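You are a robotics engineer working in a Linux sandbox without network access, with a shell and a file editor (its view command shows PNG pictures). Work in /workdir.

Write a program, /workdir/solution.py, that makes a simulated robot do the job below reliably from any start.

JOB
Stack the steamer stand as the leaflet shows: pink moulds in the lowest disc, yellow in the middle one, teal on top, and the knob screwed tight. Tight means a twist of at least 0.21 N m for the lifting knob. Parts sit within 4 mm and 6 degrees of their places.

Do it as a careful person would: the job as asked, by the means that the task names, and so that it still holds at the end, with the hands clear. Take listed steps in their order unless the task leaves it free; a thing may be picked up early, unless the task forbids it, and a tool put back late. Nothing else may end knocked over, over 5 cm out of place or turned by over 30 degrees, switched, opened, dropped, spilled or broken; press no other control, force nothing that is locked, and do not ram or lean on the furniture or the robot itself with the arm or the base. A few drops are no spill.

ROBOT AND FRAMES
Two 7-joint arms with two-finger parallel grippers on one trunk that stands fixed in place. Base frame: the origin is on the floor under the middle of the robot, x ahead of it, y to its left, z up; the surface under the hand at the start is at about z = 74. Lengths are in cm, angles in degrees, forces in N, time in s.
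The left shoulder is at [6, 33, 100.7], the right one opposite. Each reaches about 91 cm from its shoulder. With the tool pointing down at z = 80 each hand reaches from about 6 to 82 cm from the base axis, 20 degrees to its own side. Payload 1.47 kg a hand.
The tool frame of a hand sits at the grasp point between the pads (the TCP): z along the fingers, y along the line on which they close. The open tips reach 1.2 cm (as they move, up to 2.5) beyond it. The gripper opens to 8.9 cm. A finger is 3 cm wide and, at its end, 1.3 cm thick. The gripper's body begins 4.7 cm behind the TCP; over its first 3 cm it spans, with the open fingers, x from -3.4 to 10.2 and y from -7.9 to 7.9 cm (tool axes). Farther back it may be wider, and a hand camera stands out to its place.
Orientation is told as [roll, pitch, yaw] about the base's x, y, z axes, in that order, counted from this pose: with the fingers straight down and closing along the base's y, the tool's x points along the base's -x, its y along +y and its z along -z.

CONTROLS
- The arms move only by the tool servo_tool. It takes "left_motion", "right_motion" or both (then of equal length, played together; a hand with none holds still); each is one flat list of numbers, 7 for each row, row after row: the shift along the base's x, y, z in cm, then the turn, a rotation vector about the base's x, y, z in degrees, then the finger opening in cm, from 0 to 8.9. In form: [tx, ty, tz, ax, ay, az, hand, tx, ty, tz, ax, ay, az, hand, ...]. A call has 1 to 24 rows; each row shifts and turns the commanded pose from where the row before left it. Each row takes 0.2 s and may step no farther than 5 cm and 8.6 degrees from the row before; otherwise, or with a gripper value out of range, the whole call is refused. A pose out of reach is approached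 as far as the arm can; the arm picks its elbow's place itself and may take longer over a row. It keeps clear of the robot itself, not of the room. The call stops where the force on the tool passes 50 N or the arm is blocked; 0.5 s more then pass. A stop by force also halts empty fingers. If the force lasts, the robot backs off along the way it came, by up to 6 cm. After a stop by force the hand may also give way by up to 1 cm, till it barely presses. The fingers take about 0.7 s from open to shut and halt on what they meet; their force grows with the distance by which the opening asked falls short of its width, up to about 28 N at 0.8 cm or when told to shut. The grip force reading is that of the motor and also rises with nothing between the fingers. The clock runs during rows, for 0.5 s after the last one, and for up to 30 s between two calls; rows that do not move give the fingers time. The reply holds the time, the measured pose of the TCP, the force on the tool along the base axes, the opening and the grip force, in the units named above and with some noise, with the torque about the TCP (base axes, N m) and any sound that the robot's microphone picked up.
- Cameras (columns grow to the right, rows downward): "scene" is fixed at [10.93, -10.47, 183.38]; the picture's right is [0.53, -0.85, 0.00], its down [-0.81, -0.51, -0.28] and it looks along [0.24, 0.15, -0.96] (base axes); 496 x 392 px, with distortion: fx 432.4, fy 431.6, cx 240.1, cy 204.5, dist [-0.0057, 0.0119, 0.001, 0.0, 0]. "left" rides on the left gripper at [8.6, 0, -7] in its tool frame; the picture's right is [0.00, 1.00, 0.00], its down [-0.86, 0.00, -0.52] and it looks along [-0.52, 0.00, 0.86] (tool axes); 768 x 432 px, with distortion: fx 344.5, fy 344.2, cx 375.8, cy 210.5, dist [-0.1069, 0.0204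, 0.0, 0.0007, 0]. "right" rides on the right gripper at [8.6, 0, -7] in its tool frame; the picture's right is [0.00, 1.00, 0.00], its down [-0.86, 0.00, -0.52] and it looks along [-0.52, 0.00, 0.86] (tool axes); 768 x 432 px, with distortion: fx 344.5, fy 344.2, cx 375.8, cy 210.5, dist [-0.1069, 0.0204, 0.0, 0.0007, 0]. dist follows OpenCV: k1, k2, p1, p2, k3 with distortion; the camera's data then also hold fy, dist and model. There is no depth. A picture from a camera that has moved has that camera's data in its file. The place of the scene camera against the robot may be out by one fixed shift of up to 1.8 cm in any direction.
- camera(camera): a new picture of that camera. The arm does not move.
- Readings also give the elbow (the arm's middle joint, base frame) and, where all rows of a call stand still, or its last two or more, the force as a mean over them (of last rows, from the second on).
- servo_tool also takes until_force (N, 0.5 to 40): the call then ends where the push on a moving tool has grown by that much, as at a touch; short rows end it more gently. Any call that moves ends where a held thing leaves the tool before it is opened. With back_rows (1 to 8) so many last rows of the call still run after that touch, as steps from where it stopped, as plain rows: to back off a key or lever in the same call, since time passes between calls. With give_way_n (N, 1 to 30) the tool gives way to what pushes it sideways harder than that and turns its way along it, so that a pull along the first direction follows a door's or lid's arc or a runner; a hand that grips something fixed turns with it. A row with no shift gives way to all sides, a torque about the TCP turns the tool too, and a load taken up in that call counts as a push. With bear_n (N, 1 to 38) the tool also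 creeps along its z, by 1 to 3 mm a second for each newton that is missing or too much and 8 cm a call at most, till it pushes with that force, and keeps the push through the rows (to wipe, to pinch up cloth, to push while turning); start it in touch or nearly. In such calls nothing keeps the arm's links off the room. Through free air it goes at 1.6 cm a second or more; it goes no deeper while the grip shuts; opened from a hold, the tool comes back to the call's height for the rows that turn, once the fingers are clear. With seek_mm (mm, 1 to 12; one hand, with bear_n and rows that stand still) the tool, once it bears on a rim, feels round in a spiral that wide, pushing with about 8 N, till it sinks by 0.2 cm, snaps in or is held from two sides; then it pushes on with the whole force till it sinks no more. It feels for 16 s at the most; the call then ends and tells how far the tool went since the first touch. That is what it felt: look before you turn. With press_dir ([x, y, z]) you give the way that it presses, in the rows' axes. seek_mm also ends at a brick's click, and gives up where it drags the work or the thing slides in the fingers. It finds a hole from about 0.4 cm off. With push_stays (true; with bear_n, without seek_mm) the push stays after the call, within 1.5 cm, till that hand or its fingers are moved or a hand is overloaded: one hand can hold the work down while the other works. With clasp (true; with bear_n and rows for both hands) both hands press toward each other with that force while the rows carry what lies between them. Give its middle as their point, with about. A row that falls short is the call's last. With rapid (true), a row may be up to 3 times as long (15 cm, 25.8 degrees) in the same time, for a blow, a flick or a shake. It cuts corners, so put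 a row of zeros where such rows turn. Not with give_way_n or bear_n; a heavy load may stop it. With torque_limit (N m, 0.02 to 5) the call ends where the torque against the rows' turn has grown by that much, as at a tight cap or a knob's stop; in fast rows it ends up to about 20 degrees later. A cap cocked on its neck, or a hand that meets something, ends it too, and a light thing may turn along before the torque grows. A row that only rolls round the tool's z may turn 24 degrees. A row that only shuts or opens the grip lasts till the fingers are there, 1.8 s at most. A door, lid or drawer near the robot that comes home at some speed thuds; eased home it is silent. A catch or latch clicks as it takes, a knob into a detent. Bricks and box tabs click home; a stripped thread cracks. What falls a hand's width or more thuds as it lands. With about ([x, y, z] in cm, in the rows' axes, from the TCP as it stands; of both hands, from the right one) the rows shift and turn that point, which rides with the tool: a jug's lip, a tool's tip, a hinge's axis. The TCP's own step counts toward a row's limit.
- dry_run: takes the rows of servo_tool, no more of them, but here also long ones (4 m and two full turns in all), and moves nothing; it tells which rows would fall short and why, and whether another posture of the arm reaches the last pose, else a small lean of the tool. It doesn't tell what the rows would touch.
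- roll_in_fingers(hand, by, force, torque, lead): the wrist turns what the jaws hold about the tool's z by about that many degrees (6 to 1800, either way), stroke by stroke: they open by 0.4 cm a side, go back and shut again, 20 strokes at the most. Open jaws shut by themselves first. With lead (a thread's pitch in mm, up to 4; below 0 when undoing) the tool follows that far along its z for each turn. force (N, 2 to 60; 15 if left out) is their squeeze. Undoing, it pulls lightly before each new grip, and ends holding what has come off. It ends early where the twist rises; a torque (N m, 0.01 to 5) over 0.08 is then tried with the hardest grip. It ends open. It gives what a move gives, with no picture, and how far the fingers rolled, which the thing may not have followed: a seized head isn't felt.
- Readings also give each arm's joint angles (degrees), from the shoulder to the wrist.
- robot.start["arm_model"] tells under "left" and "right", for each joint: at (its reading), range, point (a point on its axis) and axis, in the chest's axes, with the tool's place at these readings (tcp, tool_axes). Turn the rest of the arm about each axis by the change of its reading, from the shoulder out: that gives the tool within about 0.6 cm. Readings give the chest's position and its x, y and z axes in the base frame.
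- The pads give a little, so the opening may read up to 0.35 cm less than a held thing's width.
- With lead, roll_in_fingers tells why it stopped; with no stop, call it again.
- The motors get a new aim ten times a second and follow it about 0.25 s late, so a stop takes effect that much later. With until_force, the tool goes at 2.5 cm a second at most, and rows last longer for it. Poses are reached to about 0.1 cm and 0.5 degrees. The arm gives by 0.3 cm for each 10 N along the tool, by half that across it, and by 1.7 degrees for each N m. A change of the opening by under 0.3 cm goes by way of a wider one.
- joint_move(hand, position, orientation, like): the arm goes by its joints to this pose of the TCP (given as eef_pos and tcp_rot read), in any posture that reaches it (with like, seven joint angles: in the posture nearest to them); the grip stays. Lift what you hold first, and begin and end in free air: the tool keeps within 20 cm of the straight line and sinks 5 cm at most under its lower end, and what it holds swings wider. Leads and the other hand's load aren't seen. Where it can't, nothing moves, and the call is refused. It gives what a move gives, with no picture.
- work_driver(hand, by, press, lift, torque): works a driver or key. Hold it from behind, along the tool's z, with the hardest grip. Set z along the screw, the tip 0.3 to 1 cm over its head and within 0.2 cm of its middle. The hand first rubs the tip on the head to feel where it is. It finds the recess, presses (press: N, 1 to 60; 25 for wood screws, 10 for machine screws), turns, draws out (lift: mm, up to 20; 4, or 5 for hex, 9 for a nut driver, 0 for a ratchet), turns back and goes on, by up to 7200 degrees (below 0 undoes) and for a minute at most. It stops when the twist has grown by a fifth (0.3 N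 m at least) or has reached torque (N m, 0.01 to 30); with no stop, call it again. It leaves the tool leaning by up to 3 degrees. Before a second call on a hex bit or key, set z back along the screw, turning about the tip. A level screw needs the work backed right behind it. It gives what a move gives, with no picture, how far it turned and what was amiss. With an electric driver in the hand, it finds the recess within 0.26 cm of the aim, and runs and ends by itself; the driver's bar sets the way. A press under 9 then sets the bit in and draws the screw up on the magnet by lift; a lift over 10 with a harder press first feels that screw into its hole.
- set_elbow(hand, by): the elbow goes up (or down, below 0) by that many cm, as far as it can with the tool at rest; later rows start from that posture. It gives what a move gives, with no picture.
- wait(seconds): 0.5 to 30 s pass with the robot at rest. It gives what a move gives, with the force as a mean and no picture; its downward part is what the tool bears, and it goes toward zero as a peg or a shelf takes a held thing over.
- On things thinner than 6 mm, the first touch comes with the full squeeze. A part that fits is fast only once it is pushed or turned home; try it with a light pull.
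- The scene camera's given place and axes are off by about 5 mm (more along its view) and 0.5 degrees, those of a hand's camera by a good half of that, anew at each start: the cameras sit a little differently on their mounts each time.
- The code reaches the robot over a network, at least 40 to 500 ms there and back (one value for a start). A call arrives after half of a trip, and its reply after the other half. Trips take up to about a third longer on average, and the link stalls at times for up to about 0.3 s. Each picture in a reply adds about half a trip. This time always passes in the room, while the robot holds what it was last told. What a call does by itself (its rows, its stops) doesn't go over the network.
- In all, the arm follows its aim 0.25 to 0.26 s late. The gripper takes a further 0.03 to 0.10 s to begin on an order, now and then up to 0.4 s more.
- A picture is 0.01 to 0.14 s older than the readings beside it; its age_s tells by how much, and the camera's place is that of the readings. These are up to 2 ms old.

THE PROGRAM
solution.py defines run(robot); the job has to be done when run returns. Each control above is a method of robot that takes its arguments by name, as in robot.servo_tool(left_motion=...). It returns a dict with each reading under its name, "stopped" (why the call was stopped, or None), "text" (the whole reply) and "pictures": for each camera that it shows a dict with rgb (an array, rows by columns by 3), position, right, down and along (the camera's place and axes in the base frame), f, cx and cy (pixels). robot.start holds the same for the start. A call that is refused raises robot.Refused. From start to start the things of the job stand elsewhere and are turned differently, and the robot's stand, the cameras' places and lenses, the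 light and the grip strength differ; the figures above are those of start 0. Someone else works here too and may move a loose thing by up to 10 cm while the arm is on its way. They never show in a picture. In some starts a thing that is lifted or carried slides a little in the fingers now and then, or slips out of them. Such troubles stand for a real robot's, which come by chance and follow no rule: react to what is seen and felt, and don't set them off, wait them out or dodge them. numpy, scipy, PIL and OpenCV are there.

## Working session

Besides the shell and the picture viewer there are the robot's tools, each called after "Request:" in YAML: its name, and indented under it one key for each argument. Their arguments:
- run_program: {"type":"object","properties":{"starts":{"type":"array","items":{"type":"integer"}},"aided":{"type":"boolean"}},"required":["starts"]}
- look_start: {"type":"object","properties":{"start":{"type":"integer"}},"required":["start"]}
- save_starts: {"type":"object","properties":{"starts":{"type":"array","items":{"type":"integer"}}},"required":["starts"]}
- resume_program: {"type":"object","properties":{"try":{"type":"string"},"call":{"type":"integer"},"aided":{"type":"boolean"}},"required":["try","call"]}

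Start 0 reads:
time: 0.0
left_eef_pos: [44.15, 13.82, 105.87]
left_tcp_rot: [0.0, 0.0, 0.0]
left_force: [-0.8, -0.9, -0.9]
left_wrist_torque: [0.0, 0.01, 0.0]
left_opening: 8.89
left_gripper_force: 0.2
left_joint angles: [50.2, -10.9, -21.3, 112.7, -4.0, 77.5, -149.8]
left_elbow: [7.09, 34.78, 130.71]
right_eef_pos: [41.01, -21.49, 103.91]
right_tcp_rot: [0.0, -0.1, 0.0]
right_force: [0.1, -0.3, -0.2]
right_wrist_torque: [0.01, 0.0, -0.01]
right_opening: 8.88
right_gripper_force: 0.0
right_joint angles: [78.9, -35.1, -46.8, 125.1, -25.2, 81.4, -138.1]
right_elbow: [7.04, -47.3, 126.77]
chest position: [0.0, -0.01, 100.69]
chest axes: [[1.0, 0.0004, 0.0], [-0.0004, 1.0, 0.0], [0.0, 0.0, 1.0]]
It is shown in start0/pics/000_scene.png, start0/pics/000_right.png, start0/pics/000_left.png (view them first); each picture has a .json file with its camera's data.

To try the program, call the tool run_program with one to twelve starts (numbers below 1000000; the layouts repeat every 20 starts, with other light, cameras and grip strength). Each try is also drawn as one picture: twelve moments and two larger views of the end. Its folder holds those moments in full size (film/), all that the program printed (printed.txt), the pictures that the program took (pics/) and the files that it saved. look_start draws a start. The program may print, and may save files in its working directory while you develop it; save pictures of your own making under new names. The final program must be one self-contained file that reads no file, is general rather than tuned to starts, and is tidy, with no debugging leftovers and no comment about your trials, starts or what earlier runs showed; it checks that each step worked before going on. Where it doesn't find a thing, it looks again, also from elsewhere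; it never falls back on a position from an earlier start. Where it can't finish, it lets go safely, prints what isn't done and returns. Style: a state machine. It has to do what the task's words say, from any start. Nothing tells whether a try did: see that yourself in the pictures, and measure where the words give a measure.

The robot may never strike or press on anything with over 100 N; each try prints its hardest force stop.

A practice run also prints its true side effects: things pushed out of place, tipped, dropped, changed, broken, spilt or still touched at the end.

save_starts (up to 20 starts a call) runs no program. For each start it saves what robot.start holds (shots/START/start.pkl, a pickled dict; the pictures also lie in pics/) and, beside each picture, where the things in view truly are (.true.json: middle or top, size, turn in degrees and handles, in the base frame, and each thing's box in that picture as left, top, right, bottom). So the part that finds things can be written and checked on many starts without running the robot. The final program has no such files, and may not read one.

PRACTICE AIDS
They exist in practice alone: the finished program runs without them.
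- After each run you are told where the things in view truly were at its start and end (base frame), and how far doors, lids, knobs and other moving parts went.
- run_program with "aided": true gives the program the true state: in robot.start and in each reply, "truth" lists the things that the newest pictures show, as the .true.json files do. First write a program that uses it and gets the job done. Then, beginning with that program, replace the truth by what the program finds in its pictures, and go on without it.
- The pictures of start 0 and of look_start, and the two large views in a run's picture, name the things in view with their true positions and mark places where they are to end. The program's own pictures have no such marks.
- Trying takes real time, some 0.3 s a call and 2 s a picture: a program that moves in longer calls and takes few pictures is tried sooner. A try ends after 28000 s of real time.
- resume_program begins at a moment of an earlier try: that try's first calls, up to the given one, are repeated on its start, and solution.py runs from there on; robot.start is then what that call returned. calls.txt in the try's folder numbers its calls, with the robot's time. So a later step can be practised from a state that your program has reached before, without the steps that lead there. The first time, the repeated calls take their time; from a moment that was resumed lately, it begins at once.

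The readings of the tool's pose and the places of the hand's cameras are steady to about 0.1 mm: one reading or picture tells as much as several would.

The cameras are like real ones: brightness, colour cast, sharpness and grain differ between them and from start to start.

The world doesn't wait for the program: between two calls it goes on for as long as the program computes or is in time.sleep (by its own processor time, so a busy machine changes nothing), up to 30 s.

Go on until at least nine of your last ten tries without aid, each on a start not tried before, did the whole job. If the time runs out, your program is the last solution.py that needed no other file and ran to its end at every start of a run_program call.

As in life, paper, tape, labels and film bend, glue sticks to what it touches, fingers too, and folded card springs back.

```bash
cd /workdir; ls -laR . | head -50; cat start0/pics/*.json; nproc; free -g; python3 -V; pip list 2>/dev/null
```

```text
.:
total 16
drwxr-xr-x  4 agent agent 4096 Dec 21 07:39 .
drwxr-xr-x 22 root  root  4096 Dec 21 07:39 ..
drwxr-xr-x  2 agent agent 4096 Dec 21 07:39 pics
drwxr-xr-x  3 agent agent 4096 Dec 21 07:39 start0

./pics:
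total 8
drwxr-xr-x 2 agent agent 4096 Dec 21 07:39 .
drwxr-xr-x 4 agent agent 4096 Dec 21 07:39 ..

./start0:
total 12
drwxr-xr-x 3 agent agent 4096 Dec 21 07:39 .
drwxr-xr-x 4 agent agent 4096 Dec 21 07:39 ..
drwxr-xr-x 2 agent agent 4096 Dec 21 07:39 pics

./start0/pics:
total 1172
drwxr-xr-x 2 agent agent   4096 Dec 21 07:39 .
drwxr-xr-x 3 agent agent   4096 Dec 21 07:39 ..
-rw-r--r-- 1 agent agent    267 Jan  1  1970 000_left.json
-rw-r--r-- 1 agent agent 436702 Jan  1  1970 000_left.png
-rw-r--r-- 1 agent agent    270 Jan  1  1970 000_right.json
-rw-r--r-- 1 agent agent 433804 Jan  1  1970 000_right.png
-rw-r--r-- 1 agent agent    269 Jan  1  1970 000_scene.json
-rw-r--r-- 1 agent agent 306503 Jan  1  1970 000_scene.png
{"position": [35.58, 13.77, 112.81], "right": [-0.0013, 1.0, -0.0009], "down": [0.8564, 0.0016, 0.5162], "along": [0.5162, -0.0, -0.8564], "f": 344.5, "cx": 375.8, "cy": 210.5, "fy": 344.2, "dist": [-0.1069, 0.0204, 0.0, 0.0007, 0], "model": "radial", "age_s": 0.111}{"position": [32.37, -21.49, 110.9], "right": [-0.0007, 1.0, -0.0011], "down": [0.8558, 0.0013, 0.5172], "along": [0.5172, -0.0006, -0.8558], "f": 344.5, "cx": 375.8, "cy": 210.5, "fy": 344.2, "dist": [-0.1069, 0.0204, 0.0, 0.0007, 0], "model": "radial", "age_s": 0.109}{"position": [10.93, -10.47, 183.38], "right": [0.5271, -0.8498, 0.0], "down": [-0.8146, -0.5053, -0.2847], "along": [0.242, 0.1501, -0.9586], "f": 432.4, "cx": 240.1, "cy": 204.5, "fy": 431.6, "dist": [-0.0057, 0.0119, 0.001, 0.0, 0], "model": "radial", "age_s": 0.13}2
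               total        used        free      shared  buff/cache   available
Mem:               3           0           3           0           0           3
Swap:              0           0           0
Python 3.13.15
```

View /workdir/start0/pics/000_scene.png

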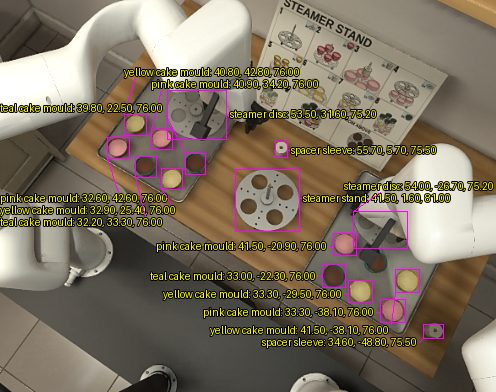

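View /workdir/start0/pics/000_right.png

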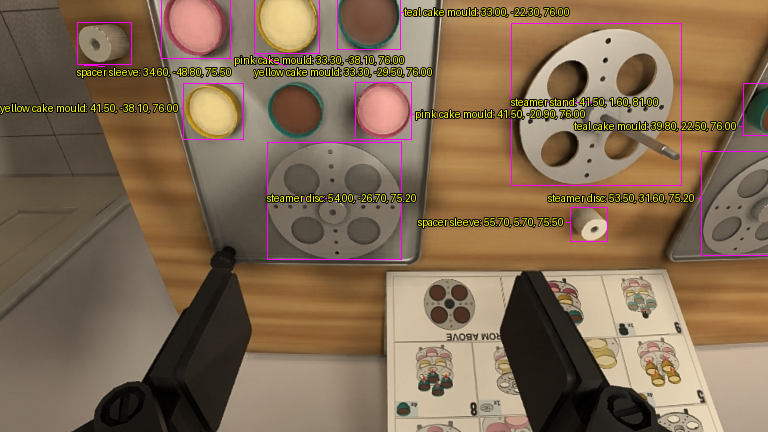

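View /workdir/start0/pics/000_left.png

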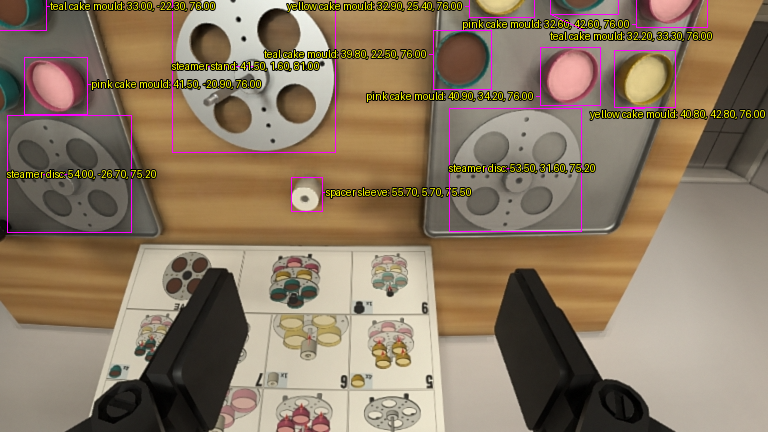

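Request:
save_starts:
  starts: [0,1,2,3,4,5,6,7,8,9,10,11,12,13,14,15,16,17,18,19]

```text
shots/0: start.pkl, pics/000_scene.true.json, pics/000_right.true.json, pics/000_left.true.json
shots/1: start.pkl, pics/000_scene.true.json, pics/000_right.true.json, pics/000_left.true.json
shots/2: start.pkl, pics/000_scene.true.json, pics/000_right.true.json, pics/000_left.true.json
shots/3: start.pkl, pics/000_scene.true.json, pics/000_right.true.json, pics/000_left.true.json
shots/4: start.pkl, pics/000_scene.true.json, pics/000_right.true.json, pics/000_left.true.json
shots/5: start.pkl, pics/000_scene.true.json, pics/000_right.true.json, pics/000_left.true.json
shots/6: start.pkl, pics/000_scene.true.json, pics/000_right.true.json, pics/000_left.true.json
shots/7: start.pkl, pics/000_scene.true.json, pics/000_right.true.json, pics/000_left.true.json
shots/8: start.pkl, pics/000_scene.true.json, pics/000_right.true.json, pics/000_left.true.json
shots/9: start.pkl, pics/000_scene.true.json, pics/000_right.true.json, pics/000_left.true.json
shots/10: start.pkl, pics/000_scene.true.json, pics/000_right.true.json, pics/000_left.true.json
shots/11: start.pkl, pics/000_scene.true.json, pics/000_right.true.json, pics/000_left.true.json
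shots/12: start.pkl, pics/000_scene.true.json, pics/000_right.true.json, pics/000_left.true.json
shots/13: start.pkl, pics/000_scene.true.json, pics/000_right.true.json, pics/000_left.true.json
shots/14: start.pkl, pics/000_scene.true.json, pics/000_right.true.json, pics/000_left.true.json
shots/15: start.pkl, pics/000_scene.true.json, pics/000_right.true.json, pics/000_left.true.json
shots/16: start.pkl, pics/000_scene.true.json, pics/000_right.true.json, pics/000_left.true.json
shots/17: start.pkl, pics/000_scene.true.json, pics/000_right.true.json, pics/000_left.true.json
shots/18: start.pkl, pics/000_scene.true.json, pics/000_right.true.json, pics/000_left.true.json
shots/19: start.pkl, pics/000_scene.true.json, pics/000_right.true.json, pics/000_left.true.json
```

```bash
cd /workdir; ls -R shots | head -40; cat shots/0/pics/*scene*.true.json; python3 -c "
import numpy, scipy, cv2, PIL; print(numpy.__version__, scipy.__version__, cv2.__version__, PIL.__version__)
import matplotlib"
```

```text
shots:
0
1
10
11
12
13
14
15
16
17
18
19
2
3
4
5
6
7
8
9

shots/0:
pics
start.pkl

shots/0/pics:
000_left.json
000_left.png
000_left.true.json
000_right.json
000_right.png
000_right.true.json
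000_scene.json
000_scene.png
000_scene.true.json

shots/1:
pics
start.pkl
{"time_s": 0.0, "things": [{"name": "steamer stand", "centre": [41.5, 1.6, 81.0], "size": [16.5, 16.5, 13.9], "yaw": -172.0, "tilt": 0, "foot_top_z": [74.0, 87.9], "box": [235, 169, 299, 231]}, {"name": "pink cake mould", "centre": [32.6, 42.6, 76.0], "size": [5.3, 5.3, 3.2], "yaw": -89.0, "tilt": 0, "foot_top_z": [74.4, 77.6], "box": [107, 137, 129, 158]}, {"name": "pink cake mould", "centre": [40.9, 34.2, 76.0], "size": [5.3, 5.3, 3.2], "yaw": -89.0, "tilt": 0, "foot_top_z": [74.4, 77.6], "box": [151, 129, 172, 149]}, {"name": "pink cake mould", "centre": [33.3, -38.1, 76.0], "size": [5.3, 5.3, 3.2], "yaw": -90.0, "tilt": 0, "foot_top_z": [74.4, 77.6], "box": [380, 299, 405, 322]}, {"name": "pink cake mould", "centre": [41.5, -20.9, 76.0], "size": [5.3, 5.3, 3.2], "yaw": -90.0, "tilt": 0, "foot_top_z": [74.4, 77.6], "box": [333, 233, 356, 255]}, {"name": "spacer sleeve", "centre": [55.7, 5.7, 75.5], "size": [3.3, 3.3, 3.0], "yaw": 166.0, "tilt": 0, "foot_top_z": [74.0, 77.0], "box": [275, 141, 287, 157]}, {"name": "steamer disc", "centre": [53.5, 31.6, 75.2], "size": [16.5, 16.5, 1.6], "yaw": -89.0, "tilt": 0, "foot_top_z": [74.4, 76.0], "box": [167, 90, 226, 139]}, {"name": "yellow cake mould", "centre": [32.9, 25.4, 76.0], "size": [5.3, 5.3, 3.2], "yaw": -89.0, "tilt": 0, "foot_top_z": [74.4, 77.6], "box": [161, 168, 182, 189]}, {"name": "yellow cake mould", "centre": [40.8, 42.8, 76.0], "size": [5.3, 5.3, 3.2], "yaw": -89.0, "tilt": 0, "foot_top_z": [74.4, 77.6], "box": [124, 114, 146, 135]}, {"name": "yellow cake mould", "centre": [33.3, -29.5, 76.0], "size": [5.3, 5.3, 3.2], "yaw": -90.0, "tilt": 0, "foot_top_z": [74.4, 77.6], "box": [348, 280, 372, 302]}, {"name": "yellow cake mould", "centre":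 [41.5, -38.1, 76.0], "size": [5.3, 5.3, 3.2], "yaw": -90.0, "tilt": 0, "foot_top_z": [74.4, 77.6], "box": [395, 269, 419, 292]}, {"name": "spacer sleeve", "centre": [34.6, -48.8, 75.5], "size": [3.3, 3.3, 3.0], "yaw": -134.0, "tilt": 0, "foot_top_z": [74.0, 77.0], "box": [423, 324, 443, 338]}, {"name": "steamer disc", "centre": [54.0, -26.7, 75.2], "size": [16.5, 16.5, 1.6], "yaw": -90.0, "tilt": 0, "foot_top_z": [74.4, 76.0], "box": [353, 211, 407, 248]}, {"name": "teal cake mould", "centre": [32.2, 33.3, 76.0], "size": [5.3, 5.3, 3.2], "yaw": -162.0, "tilt": 0, "foot_top_z": [74.4, 77.6], "box": [135, 156, 156, 177]}, {"name": "teal cake mould", "centre": [39.8, 22.5, 76.0], "size": [5.3, 5.3, 3.2], "yaw": 89.0, "tilt": 0, "foot_top_z": [74.4, 77.6], "box": [185, 153, 205, 174]}, {"name": "teal cake mould", "centre": [33.0, -22.3, 76.0], "size": [5.3, 5.3, 3.2], "yaw": -19.0, "tilt": 0, "foot_top_z": [74.4, 77.6], "box": [322, 264, 345, 287]}]}2.3.5 1.16.1 4.12.0 12.3.0Traceback (most recent call last):
  File "<string>", line 3, in <module>
    import matplotlib
ModuleNotFoundError: No module named 'matplotlib'
```

```bash
cd /workdir; mkdir -p dev; cat > dev/a.py <<'E'
import json,glob,pickle,cv2,numpy as np
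for s in range(20):
    T={}
    for c in ['scene','left','right']:
        for t in json.load(open(f'shots/{s}/pics/000_{c}.true.json'))['things']:
            T[(t['name'],tuple(t['centre']))]=t
    print('---',s)
    for k in sorted(T):
        t=T[k]
        if 'mould' in t['name'] and s>2: continue
        print(t['name'],t['centre'],t['size'],t['yaw'],t['tilt'],t['foot_top_z'],{a:b for a,b in t.items() if a not in('name','centre','size','yaw','tilt','foot_top_z','box')})
st=pickle.load(open('shots/0/start.pkl','rb'))
for k,v in st.items():
    if k!='pictures': print(k,v)
for j in range(4):
    ims=[cv2.imread(f'shots/{s}/pics/000_scene.png') for s in range(j*6,min(20,j*6+6))]
    while len(ims)<6: ims.append(np.zeros_like(ims[0]))
    cv2.imwrite(f'dev/m{j}.png',np.vstack([np.hstack(ims[:3]),np.hstack(ims[3:])]))
E
python3 dev/a.py
```

```text
--- 0
pink cake mould [32.6, 42.6, 76.0] [5.3, 5.3, 3.2] -89.0 0 [74.4, 77.6] {}
pink cake mould [33.3, -38.1, 76.0] [5.3, 5.3, 3.2] -90.0 0 [74.4, 77.6] {}
pink cake mould [40.9, 34.2, 76.0] [5.3, 5.3, 3.2] -89.0 0 [74.4, 77.6] {}
pink cake mould [41.5, -20.9, 76.0] [5.3, 5.3, 3.2] -90.0 0 [74.4, 77.6] {}
spacer sleeve [34.6, -48.8, 75.5] [3.3, 3.3, 3.0] -134.0 0 [74.0, 77.0] {}
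spacer sleeve [55.7, 5.7, 75.5] [3.3, 3.3, 3.0] 166.0 0 [74.0, 77.0] {}
steamer disc [53.5, 31.6, 75.2] [16.5, 16.5, 1.6] -89.0 0 [74.4, 76.0] {}
steamer disc [54.0, -26.7, 75.2] [16.5, 16.5, 1.6] -90.0 0 [74.4, 76.0] {}
steamer stand [41.5, 1.6, 81.0] [16.5, 16.5, 13.9] -172.0 0 [74.0, 87.9] {}
teal cake mould [32.2, 33.3, 76.0] [5.3, 5.3, 3.2] -162.0 0 [74.4, 77.6] {}
teal cake mould [33.0, -22.3, 76.0] [5.3, 5.3, 3.2] -19.0 0 [74.4, 77.6] {}
teal cake mould [39.8, 22.5, 76.0] [5.3, 5.3, 3.2] 89.0 0 [74.4, 77.6] {}
yellow cake mould [32.9, 25.4, 76.0] [5.3, 5.3, 3.2] -89.0 0 [74.4, 77.6] {}
yellow cake mould [33.3, -29.5, 76.0] [5.3, 5.3, 3.2] -90.0 0 [74.4, 77.6] {}
yellow cake mould [40.8, 42.8, 76.0] [5.3, 5.3, 3.2] -89.0 0 [74.4, 77.6] {}
yellow cake mould [41.5, -38.1, 76.0] [5.3, 5.3, 3.2] -90.0 0 [74.4, 77.6] {}
--- 1
pink cake mould [42.6, 44.9, 76.0] [5.3, 5.3, 3.2] -90.0 0 [74.4, 77.6] {}
pink cake mould [46.2, -34.2, 76.0] [5.3, 5.3, 3.2] 30.0 0 [74.4, 77.6] {}
pink cake mould [50.8, 36.3, 76.0] [5.3, 5.3, 3.2] -90.0 0 [74.4, 77.6] {}
pink cake mould [51.5, -15.9, 76.0] [5.3, 5.3, 3.2] -90.0 0 [74.4, 77.6] {}
spacer sleeve [40.5, -42.6, 75.5] [3.3, 3.3, 3.0] -23.0 0 [74.0, 77.0] {}
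spacer sleeve [68.7, 47.7, 75.9] [3.3, 3.3, 3.0] -172.0 0 [74.4, 77.4] {}
steamer disc [63.3, 33.5, 75.2] [16.5, 16.5, 1.6] -90.0 0 [74.4, 76.0] {}
steamer disc [64.0, -21.7, 75.2] [16.5, 16.5, 1.6] -90.0 0 [74.4, 76.0] {}
steamer stand [54.2, 4.2, 81.0] [16.5, 16.5, 13.9] 103.0 0 [74.0, 87.9] {}
teal cake mould [42.6, 36.3, 76.0] [5.3, 5.3, 3.2] -90.0 0 [74.4, 77.6] {}
teal cake mould [43.3, -15.9, 76.0] [5.3, 5.3, 3.2] -90.0 0 [74.4, 77.6] {}
teal cake mould [69.0, 14.8, 75.6] [5.3, 5.3, 3.2] 9.0 0 [74.0, 77.2] {}
yellow cake mould [40.9, 26.2, 76.0] [5.3, 5.3, 3.2] 71.0 0 [74.4, 77.6] {}
yellow cake mould [43.3, -24.5, 76.0] [5.3, 5.3, 3.2] -90.0 0 [74.4, 77.6] {}
yellow cake mould [50.8, 44.9, 76.0] [5.3, 5.3, 3.2] -90.0 0 [74.4, 77.6] {}
yellow cake mould [59.3, -35.0, 76.0] [5.3, 5.3, 3.2] 88.0 0 [74.4, 77.6] {}
--- 2
pink cake mould [42.4, -35.4, 76.0] [5.3, 5.3, 3.2] -91.0 0 [74.4, 77.6] {}
pink cake mould [46.6, 54.7, 75.6] [5.3, 5.3, 3.2] 45.0 0 [74.0, 77.2] {}
pink cake mould [49.9, 35.3, 76.0] [5.3, 5.3, 3.2] -87.0 0 [74.4, 77.6] {}
pink cake mould [50.8, -18.3, 76.0] [5.3, 5.3, 3.2] -91.0 0 [74.4, 77.6] {}
spacer sleeve [64.9, 55.2, 75.5] [3.3, 3.3, 3.0] 66.0 0 [74.0, 77.0] {}
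spacer sleeve [81.6, -31.0, 75.5] [3.3, 3.3, 3.0] -170.0 0 [74.0, 77.0] {}
steamer disc [62.6, 33.2, 75.2] [16.5, 16.5, 1.6] -87.0 0 [74.4, 76.0] {}
steamer disc [63.3, -24.2, 75.2] [16.5, 16.5, 1.6] -91.0 0 [74.4, 76.0] {}
steamer stand [49.9, 2.4, 81.0] [16.5, 16.5, 13.9] 33.0 0 [74.0, 87.9] {}
teal cake mould [40.5, 34.7, 76.0] [5.3, 5.3, 3.2] 122.0 0 [74.4, 77.6] {}
teal cake mould [42.6, -18.2, 76.0] [5.3, 5.3, 3.2] -91.0 0 [74.4, 77.6] {}
teal cake mould [50.4, 26.7, 76.0] [5.3, 5.3, 3.2] -87.0 0 [74.4, 77.6] {}
yellow cake mould [42.2, 26.3, 76.0] [5.3, 5.3, 3.2] -87.0 0 [74.4, 77.6] {}
yellow cake mould [42.5, -26.8, 76.0] [5.3, 5.3, 3.2] -91.0 0 [74.4, 77.6] {}
yellow cake mould [49.5, 43.9, 76.0] [5.3, 5.3, 3.2] -87.0 0 [74.4, 77.6] {}
yellow cake mould [50.6, -35.5, 76.0] [5.3, 5.3, 3.2] -91.0 0 [74.4, 77.6] {}
--- 3
spacer sleeve [39.3, 11.8, 75.5] [3.3, 3.3, 3.0] 166.0 0 [74.0, 77.0] {}
spacer sleeve [74.3, -42.7, 75.5] [3.3, 3.3, 3.0] 136.0 0 [74.0, 77.0] {}
steamer disc [62.3, 34.4, 75.2] [16.5, 16.5, 1.6] -92.0 0 [74.4, 76.0] {}
steamer disc [62.8, -16.3, 75.2] [16.5, 16.5, 1.6] -88.0 0 [74.4, 76.0] {}
steamer stand [55.0, 8.5, 81.0] [16.5, 16.5, 13.9] 0.0 0 [74.0, 87.9] {}
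--- 4
spacer sleeve [59.6, 60.3, 75.5] [3.3, 3.3, 3.0] 110.0 0 [74.0, 77.0] {}
spacer sleeve [62.9, -37.4, 75.5] [3.3, 3.3, 3.0] 47.0 0 [74.0, 77.0] {}
steamer disc [62.1, -14.5, 75.2] [16.5, 16.5, 1.6] -88.0 0 [74.4, 76.0] {}
steamer disc [62.7, 37.8, 75.2] [16.5, 16.5, 1.6] -91.0 0 [74.4, 76.0] {}
steamer stand [58.9, 11.3, 81.0] [16.5, 16.5, 13.9] -126.0 0 [74.0, 87.9] {}
--- 5
spacer sleeve [66.2, 48.0, 75.9] [3.3, 3.3, 3.0] 56.0 0 [74.4, 77.4] {}
spacer sleeve [81.9, -30.1, 75.5] [3.3, 3.3, 3.0] -64.0 0 [74.0, 77.0] {}
steamer disc [69.0, -21.7, 75.2] [16.5, 16.5, 1.6] -90.0 0 [74.4, 76.0] {}
steamer disc [69.0, 33.7, 75.2] [16.5, 16.5, 1.6] -90.0 0 [74.4, 76.0] {}
steamer stand [57.8, 5.4, 81.0] [16.5, 16.5, 13.9] -91.0 0 [74.0, 87.9] {}
--- 6
spacer sleeve [71.8, 46.2, 75.5] [3.3, 3.3, 3.0] -127.0 0 [74.0, 77.0] {}
spacer sleeve [89.2, -30.7, 75.5] [3.3, 3.3, 3.0] 96.0 0 [74.0, 77.0] {}
steamer disc [68.4, -28.9, 75.2] [16.5, 16.5, 1.6] -89.0 0 [74.4, 76.0] {}
steamer disc [68.5, 24.9, 75.2] [16.5, 16.5, 1.6] 2.0 0 [74.4, 76.0] {}
steamer stand [53.0, -2.2, 81.0] [16.5, 16.5, 13.9] -115.0 0 [74.0, 87.9] {}
--- 7
spacer sleeve [62.1, -52.9, 75.5] [3.3, 3.3, 3.0] 9.0 0 [74.0, 77.0] {}
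spacer sleeve [63.9, 7.0, 75.5] [3.3, 3.3, 3.0] 151.0 0 [74.0, 77.0] {}
steamer disc [59.0, -31.7, 75.2] [16.5, 16.5, 1.6] -90.0 0 [74.4, 76.0] {}
steamer disc [59.0, 23.7, 75.2] [16.5, 16.5, 1.6] -90.0 0 [74.4, 76.0] {}
steamer stand [48.2, -3.2, 81.0] [16.5, 16.5, 13.9] -105.0 0 [74.0, 87.9] {}
--- 8
spacer sleeve [35.8, 50.6, 75.5] [3.3, 3.3, 3.0] 25.0 0 [74.0, 77.0] {}
spacer sleeve [61.5, -37.6, 75.9] [3.3, 3.3, 3.0] -16.0 0 [74.4, 77.4] {}
steamer disc [57.8, -23.2, 75.2] [16.5, 16.5, 1.6] -91.0 0 [74.4, 76.0] {}
steamer disc [59.0, 28.7, 75.2] [16.5, 16.5, 1.6] -90.0 0 [74.4, 76.0] {}
steamer stand [52.5, 0.4, 81.0] [16.5, 16.5, 13.9] -175.0 0 [74.0, 87.9] {}
--- 9
spacer sleeve [69.9, -38.4, 75.5] [3.3, 3.3, 3.0] -32.0 0 [74.0, 77.0] {}
spacer sleeve [73.9, 16.9, 75.5] [3.3, 3.3, 3.0] 147.0 0 [74.0, 77.0] {}
steamer disc [69.0, -16.7, 75.2] [16.5, 16.5, 1.6] -90.0 0 [74.4, 76.0] {}
steamer disc [69.0, 38.7, 75.2] [16.5, 16.5, 1.6] -90.0 0 [74.4, 76.0] {}
steamer stand [57.8, 9.0, 81.0] [16.5, 16.5, 13.9] -63.0 0 [74.0, 87.9] {}
--- 10
spacer sleeve [50.2, 9.9, 75.5] [3.3, 3.3, 3.0] 165.0 0 [74.0, 77.0] {}
spacer sleeve [82.1, -33.5, 75.5] [3.3, 3.3, 3.0] 41.0 0 [74.0, 77.0] {}
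steamer disc [57.5, -29.8, 75.2] [16.5, 16.5, 1.6] -88.0 0 [74.4, 76.0] {}
steamer disc [59.0, 28.7, 75.2] [16.5, 16.5, 1.6] -90.0 0 [74.4, 76.0] {}
steamer stand [45.9, -3.5, 81.0] [16.5, 16.5, 13.9] -79.0 0 [74.0, 87.9] {}
--- 11
spacer sleeve [63.8, -44.2, 75.5] [3.3, 3.3, 3.0] -49.0 0 [74.0, 77.0] {}
spacer sleeve [63.8, 46.3, 75.9] [3.3, 3.3, 3.0] -11.0 0 [74.4, 77.4] {}
steamer disc [63.4, 33.1, 75.2] [16.5, 16.5, 1.6] -90.0 0 [74.4, 76.0] {}
steamer disc [64.0, -21.7, 75.2] [16.5, 16.5, 1.6] -90.0 0 [74.4, 76.0] {}
steamer stand [59.0, 5.7, 81.0] [16.5, 16.5, 13.9] 58.0 0 [74.0, 87.9] {}
--- 12
spacer sleeve [44.8, 7.7, 75.5] [3.3, 3.3, 3.0] -162.0 0 [74.0, 77.0] {}
spacer sleeve [65.1, -13.3, 75.5] [3.3, 3.3, 3.0] -119.0 0 [74.0, 77.0] {}
steamer disc [59.0, -31.7, 75.2] [16.5, 16.5, 1.6] -90.0 0 [74.4, 76.0] {}
steamer disc [59.0, 23.7, 75.2] [16.5, 16.5, 1.6] -90.0 0 [74.4, 76.0] {}
steamer stand [51.0, -5.7, 81.0] [16.5, 16.5, 13.9] -87.0 0 [74.0, 87.9] {}
--- 13
spacer sleeve [39.9, 50.3, 75.5] [3.3, 3.3, 3.0] -141.0 0 [74.0, 77.0] {}
spacer sleeve [42.0, -12.6, 75.5] [3.3, 3.3, 3.0] 24.0 0 [74.0, 77.0] {}
steamer disc [54.0, -26.7, 75.2] [16.5, 16.5, 1.6] -90.0 0 [74.4, 76.0] {}
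steamer disc [54.0, 28.7, 75.2] [16.5, 16.5, 1.6] -90.0 0 [74.4, 76.0] {}
steamer stand [42.1, 0.6, 81.0] [16.5, 16.5, 13.9] 8.0 0 [74.0, 87.9] {}
--- 14
spacer sleeve [35.0, -43.9, 75.5] [3.3, 3.3, 3.0] -125.0 0 [74.0, 77.0] {}
spacer sleeve [40.2, 56.7, 75.5] [3.3, 3.3, 3.0] -37.0 0 [74.0, 77.0] {}
steamer disc [54.0, -21.7, 75.2] [16.5, 16.5, 1.6] -90.0 0 [74.4, 76.0] {}
steamer disc [54.0, 33.7, 75.2] [16.5, 16.5, 1.6] -90.0 0 [74.4, 76.0] {}
steamer stand [41.7, 3.8, 81.0] [16.5, 16.5, 13.9] 109.0 0 [74.0, 87.9] {}
--- 15
spacer sleeve [36.2, -59.3, 75.5] [3.3, 3.3, 3.0] 18.0 0 [74.0, 77.0] {}
spacer sleeve [61.8, 33.1, 75.9] [3.3, 3.3, 3.0] -146.0 0 [74.4, 77.4] {}
steamer disc [58.1, -35.2, 75.2] [16.5, 16.5, 1.6] -92.0 0 [74.4, 76.0] {}
steamer disc [59.0, 18.7, 75.2] [16.5, 16.5, 1.6] -90.0 0 [74.4, 76.0] {}
steamer stand [44.6, -10.5, 81.0] [16.5, 16.5, 13.9] -76.0 0 [74.0, 87.9] {}
--- 16
spacer sleeve [37.2, 45.3, 75.5] [3.3, 3.3, 3.0] -160.0 0 [74.0, 77.0] {}
spacer sleeve [41.5, -2.3, 75.5] [3.3, 3.3, 3.0] 154.0 0 [74.0, 77.0] {}
steamer disc [64.0, -21.7, 75.2] [16.5, 16.5, 1.6] -90.0 0 [74.4, 76.0] {}
steamer disc [64.0, 33.7, 75.2] [16.5, 16.5, 1.6] -90.0 0 [74.4, 76.0] {}
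steamer stand [60.8, 3.1, 81.0] [16.5, 16.5, 13.9] 66.0 0 [74.0, 87.9] {}
--- 17
spacer sleeve [32.1, 26.5, 75.5] [3.3, 3.3, 3.0] 138.0 0 [74.0, 77.0] {}
spacer sleeve [69.2, -53.4, 75.5] [3.3, 3.3, 3.0] -96.0 0 [74.0, 77.0] {}
steamer disc [56.8, -31.5, 75.2] [16.5, 16.5, 1.6] -90.0 0 [74.4, 76.0] {}
steamer disc [59.0, 23.7, 75.2] [16.5, 16.5, 1.6] -90.0 0 [74.4, 76.0] {}
steamer stand [54.4, -4.5, 81.0] [16.5, 16.5, 13.9] 179.0 0 [74.0, 87.9] {}
--- 18
spacer sleeve [44.9, -37.7, 75.5] [3.3, 3.3, 3.0] 10.0 0 [74.0, 77.0] {}
spacer sleeve [63.2, 50.6, 75.9] [3.3, 3.3, 3.0] -170.0 0 [74.4, 77.4] {}
steamer disc [62.5, -15.0, 75.2] [16.5, 16.5, 1.6] -88.0 0 [74.4, 76.0] {}
steamer disc [64.0, 38.7, 75.2] [16.5, 16.5, 1.6] -90.0 0 [74.4, 76.0] {}
steamer stand [49.0, 11.7, 81.0] [16.5, 16.5, 13.9] 144.0 0 [74.0, 87.9] {}
--- 19
spacer sleeve [54.7, 40.4, 75.5] [3.3, 3.3, 3.0] 50.0 0 [74.0, 77.0] {}
spacer sleeve [55.4, -59.7, 75.5] [3.3, 3.3, 3.0] -159.0 0 [74.0, 77.0] {}
steamer disc [64.0, -36.7, 75.2] [16.5, 16.5, 1.6] -90.0 0 [74.4, 76.0] {}
steamer disc [64.0, 18.7, 75.2] [16.5, 16.5, 1.6] -90.0 0 [74.4, 76.0] {}
steamer stand [56.8, -9.5, 81.0] [16.5, 16.5, 13.9] 97.0 0 [74.0, 87.9] {}
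stopped None
text time: 0.0
left_eef_pos: [44.15, 13.82, 105.87]
left_tcp_rot: [0.0, 0.0, 0.0]
left_force: [-0.8, -0.9, -0.9]
left_wrist_torque: [0.0, 0.01, 0.0]
left_opening: 8.89
left_gripper_force: 0.2
left_joint angles: [50.2, -10.9, -21.3, 112.7, -4.0, 77.5, -149.8]
left_elbow: [7.09, 34.78, 130.71]
right_eef_pos: [41.01, -21.49, 103.91]
right_tcp_rot: [0.0, -0.1, 0.0]
right_force: [0.1, -0.3, -0.2]
right_wrist_torque: [0.01, 0.0, -0.01]
right_opening: 8.88
right_gripper_force: 0.0
right_joint angles: [78.9, -35.1, -46.8, 125.1, -25.2, 81.4, -138.1]
right_elbow: [7.04, -47.3, 126.77]
chest position: [0.0, -0.01, 100.69]
chest axes: [[1.0, 0.0004, 0.0], [-0.0004, 1.0, 0.0], [0.0, 0.0, 1.0]]
time 0.0
left_eef_pos [44.15, 13.82, 105.87]
left_tcp_rot [0.0, 0.0, 0.0]
left_force [-0.8, -0.9, -0.9]
left_wrist_torque [0.0, 0.01, 0.0]
left_opening 8.89
left_gripper_force 0.2
left_joint angles [50.2, -10.9, -21.3, 112.7, -4.0, 77.5, -149.8]
left_elbow [7.09, 34.78, 130.71]
right_eef_pos [41.01, -21.49, 103.91]
right_tcp_rot [0.0, -0.1, 0.0]
right_force [0.1, -0.3, -0.2]
right_wrist_torque [0.01, 0.0, -0.01]
right_opening 8.88
right_gripper_force 0.0
right_joint angles [78.9, -35.1, -46.8, 125.1, -25.2, 81.4, -138.1]
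right_elbow [7.04, -47.3, 126.77]
chest position [0.0, -0.01, 100.69]
chest axes [[1.0, 0.0004, 0.0], [-0.0004, 1.0, 0.0], [0.0, 0.0, 1.0]]
arm_model {'left': {'at': [50.2, -10.94, -21.26, 112.73, -4.04, 77.52, -149.81], 'range': [[-175.0, 175.0], [-116.0, 118.0], [-175.0, 175.0], [-3.0, 181.0], [-175.0, 175.0], [-95.0, 178.0], [-175.0, 175.0]], 'point': [[6.0, 33.0, 0.0], [6.0, 33.0, 0.0], [2.44, 37.27, 28.77], [6.98, 34.8, 29.7], [37.61, 17.63, 29.84], [37.61, 17.63, 29.84], [44.18, 13.81, 20.14]], 'axis': [[0.0, 0.0, -1.0], [0.7683, 0.6401, 0.0], [0.1215, -0.1458, -0.9818], [0.4881, 0.8701, -0.0688], [-0.8441, 0.4907, 0.2163], [0.5025, 0.8646, -0.0001], [0.0003, 0.0, 1.0]], 'slides': [False, False, False, False, False, False, False], 'tcp': [44.17, 13.81, 5.16], 'tool_axes': [[-1.0, -0.0004, 0.0003], [-0.0004, 1.0, 0.0], [-0.0003, 0.0, -1.0]]}, 'right': {'at': [78.95, -35.15, -46.84, 125.13, -25.19, 81.44, -138.14], 'range': [[-175.0, 175.0], [-116.0, 118.0], [-175.0, 175.0], [-3.0, 181.0], [-175.0, 175.0], [-95.0, 178.0], [-175.0, 175.0]], 'point': [[6.0, -33.0, 0.0], [6.0, -33.0, 0.0], [2.77, -49.56, 23.96], [7.09, -47.41, 26.02], [35.29, -26.57, 27.88], [35.29, -26.57, 27.88], [40.96, -21.51, 18.18]], 'axis': [[0.0, 0.0, 1.0], [-0.9814, 0.1918, 0.0], [-0.1104, -0.565, 0.8177], [-0.5569, 0.7166, 0.42], [0.7368, 0.6596, -0.1485], [-0.6671, 0.7449, -0.001], [0.0009, -0.0005, -1.0]], 'slides': [False, False, False, False, False, False, False], 'tcp': [40.98, -21.51, 3.2], 'tool_axes': [[-1.0, 0.0002, -0.0009], [0.0002, 1.0, -0.0005], [0.0009, -0.0005, -1.0]]}}
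```

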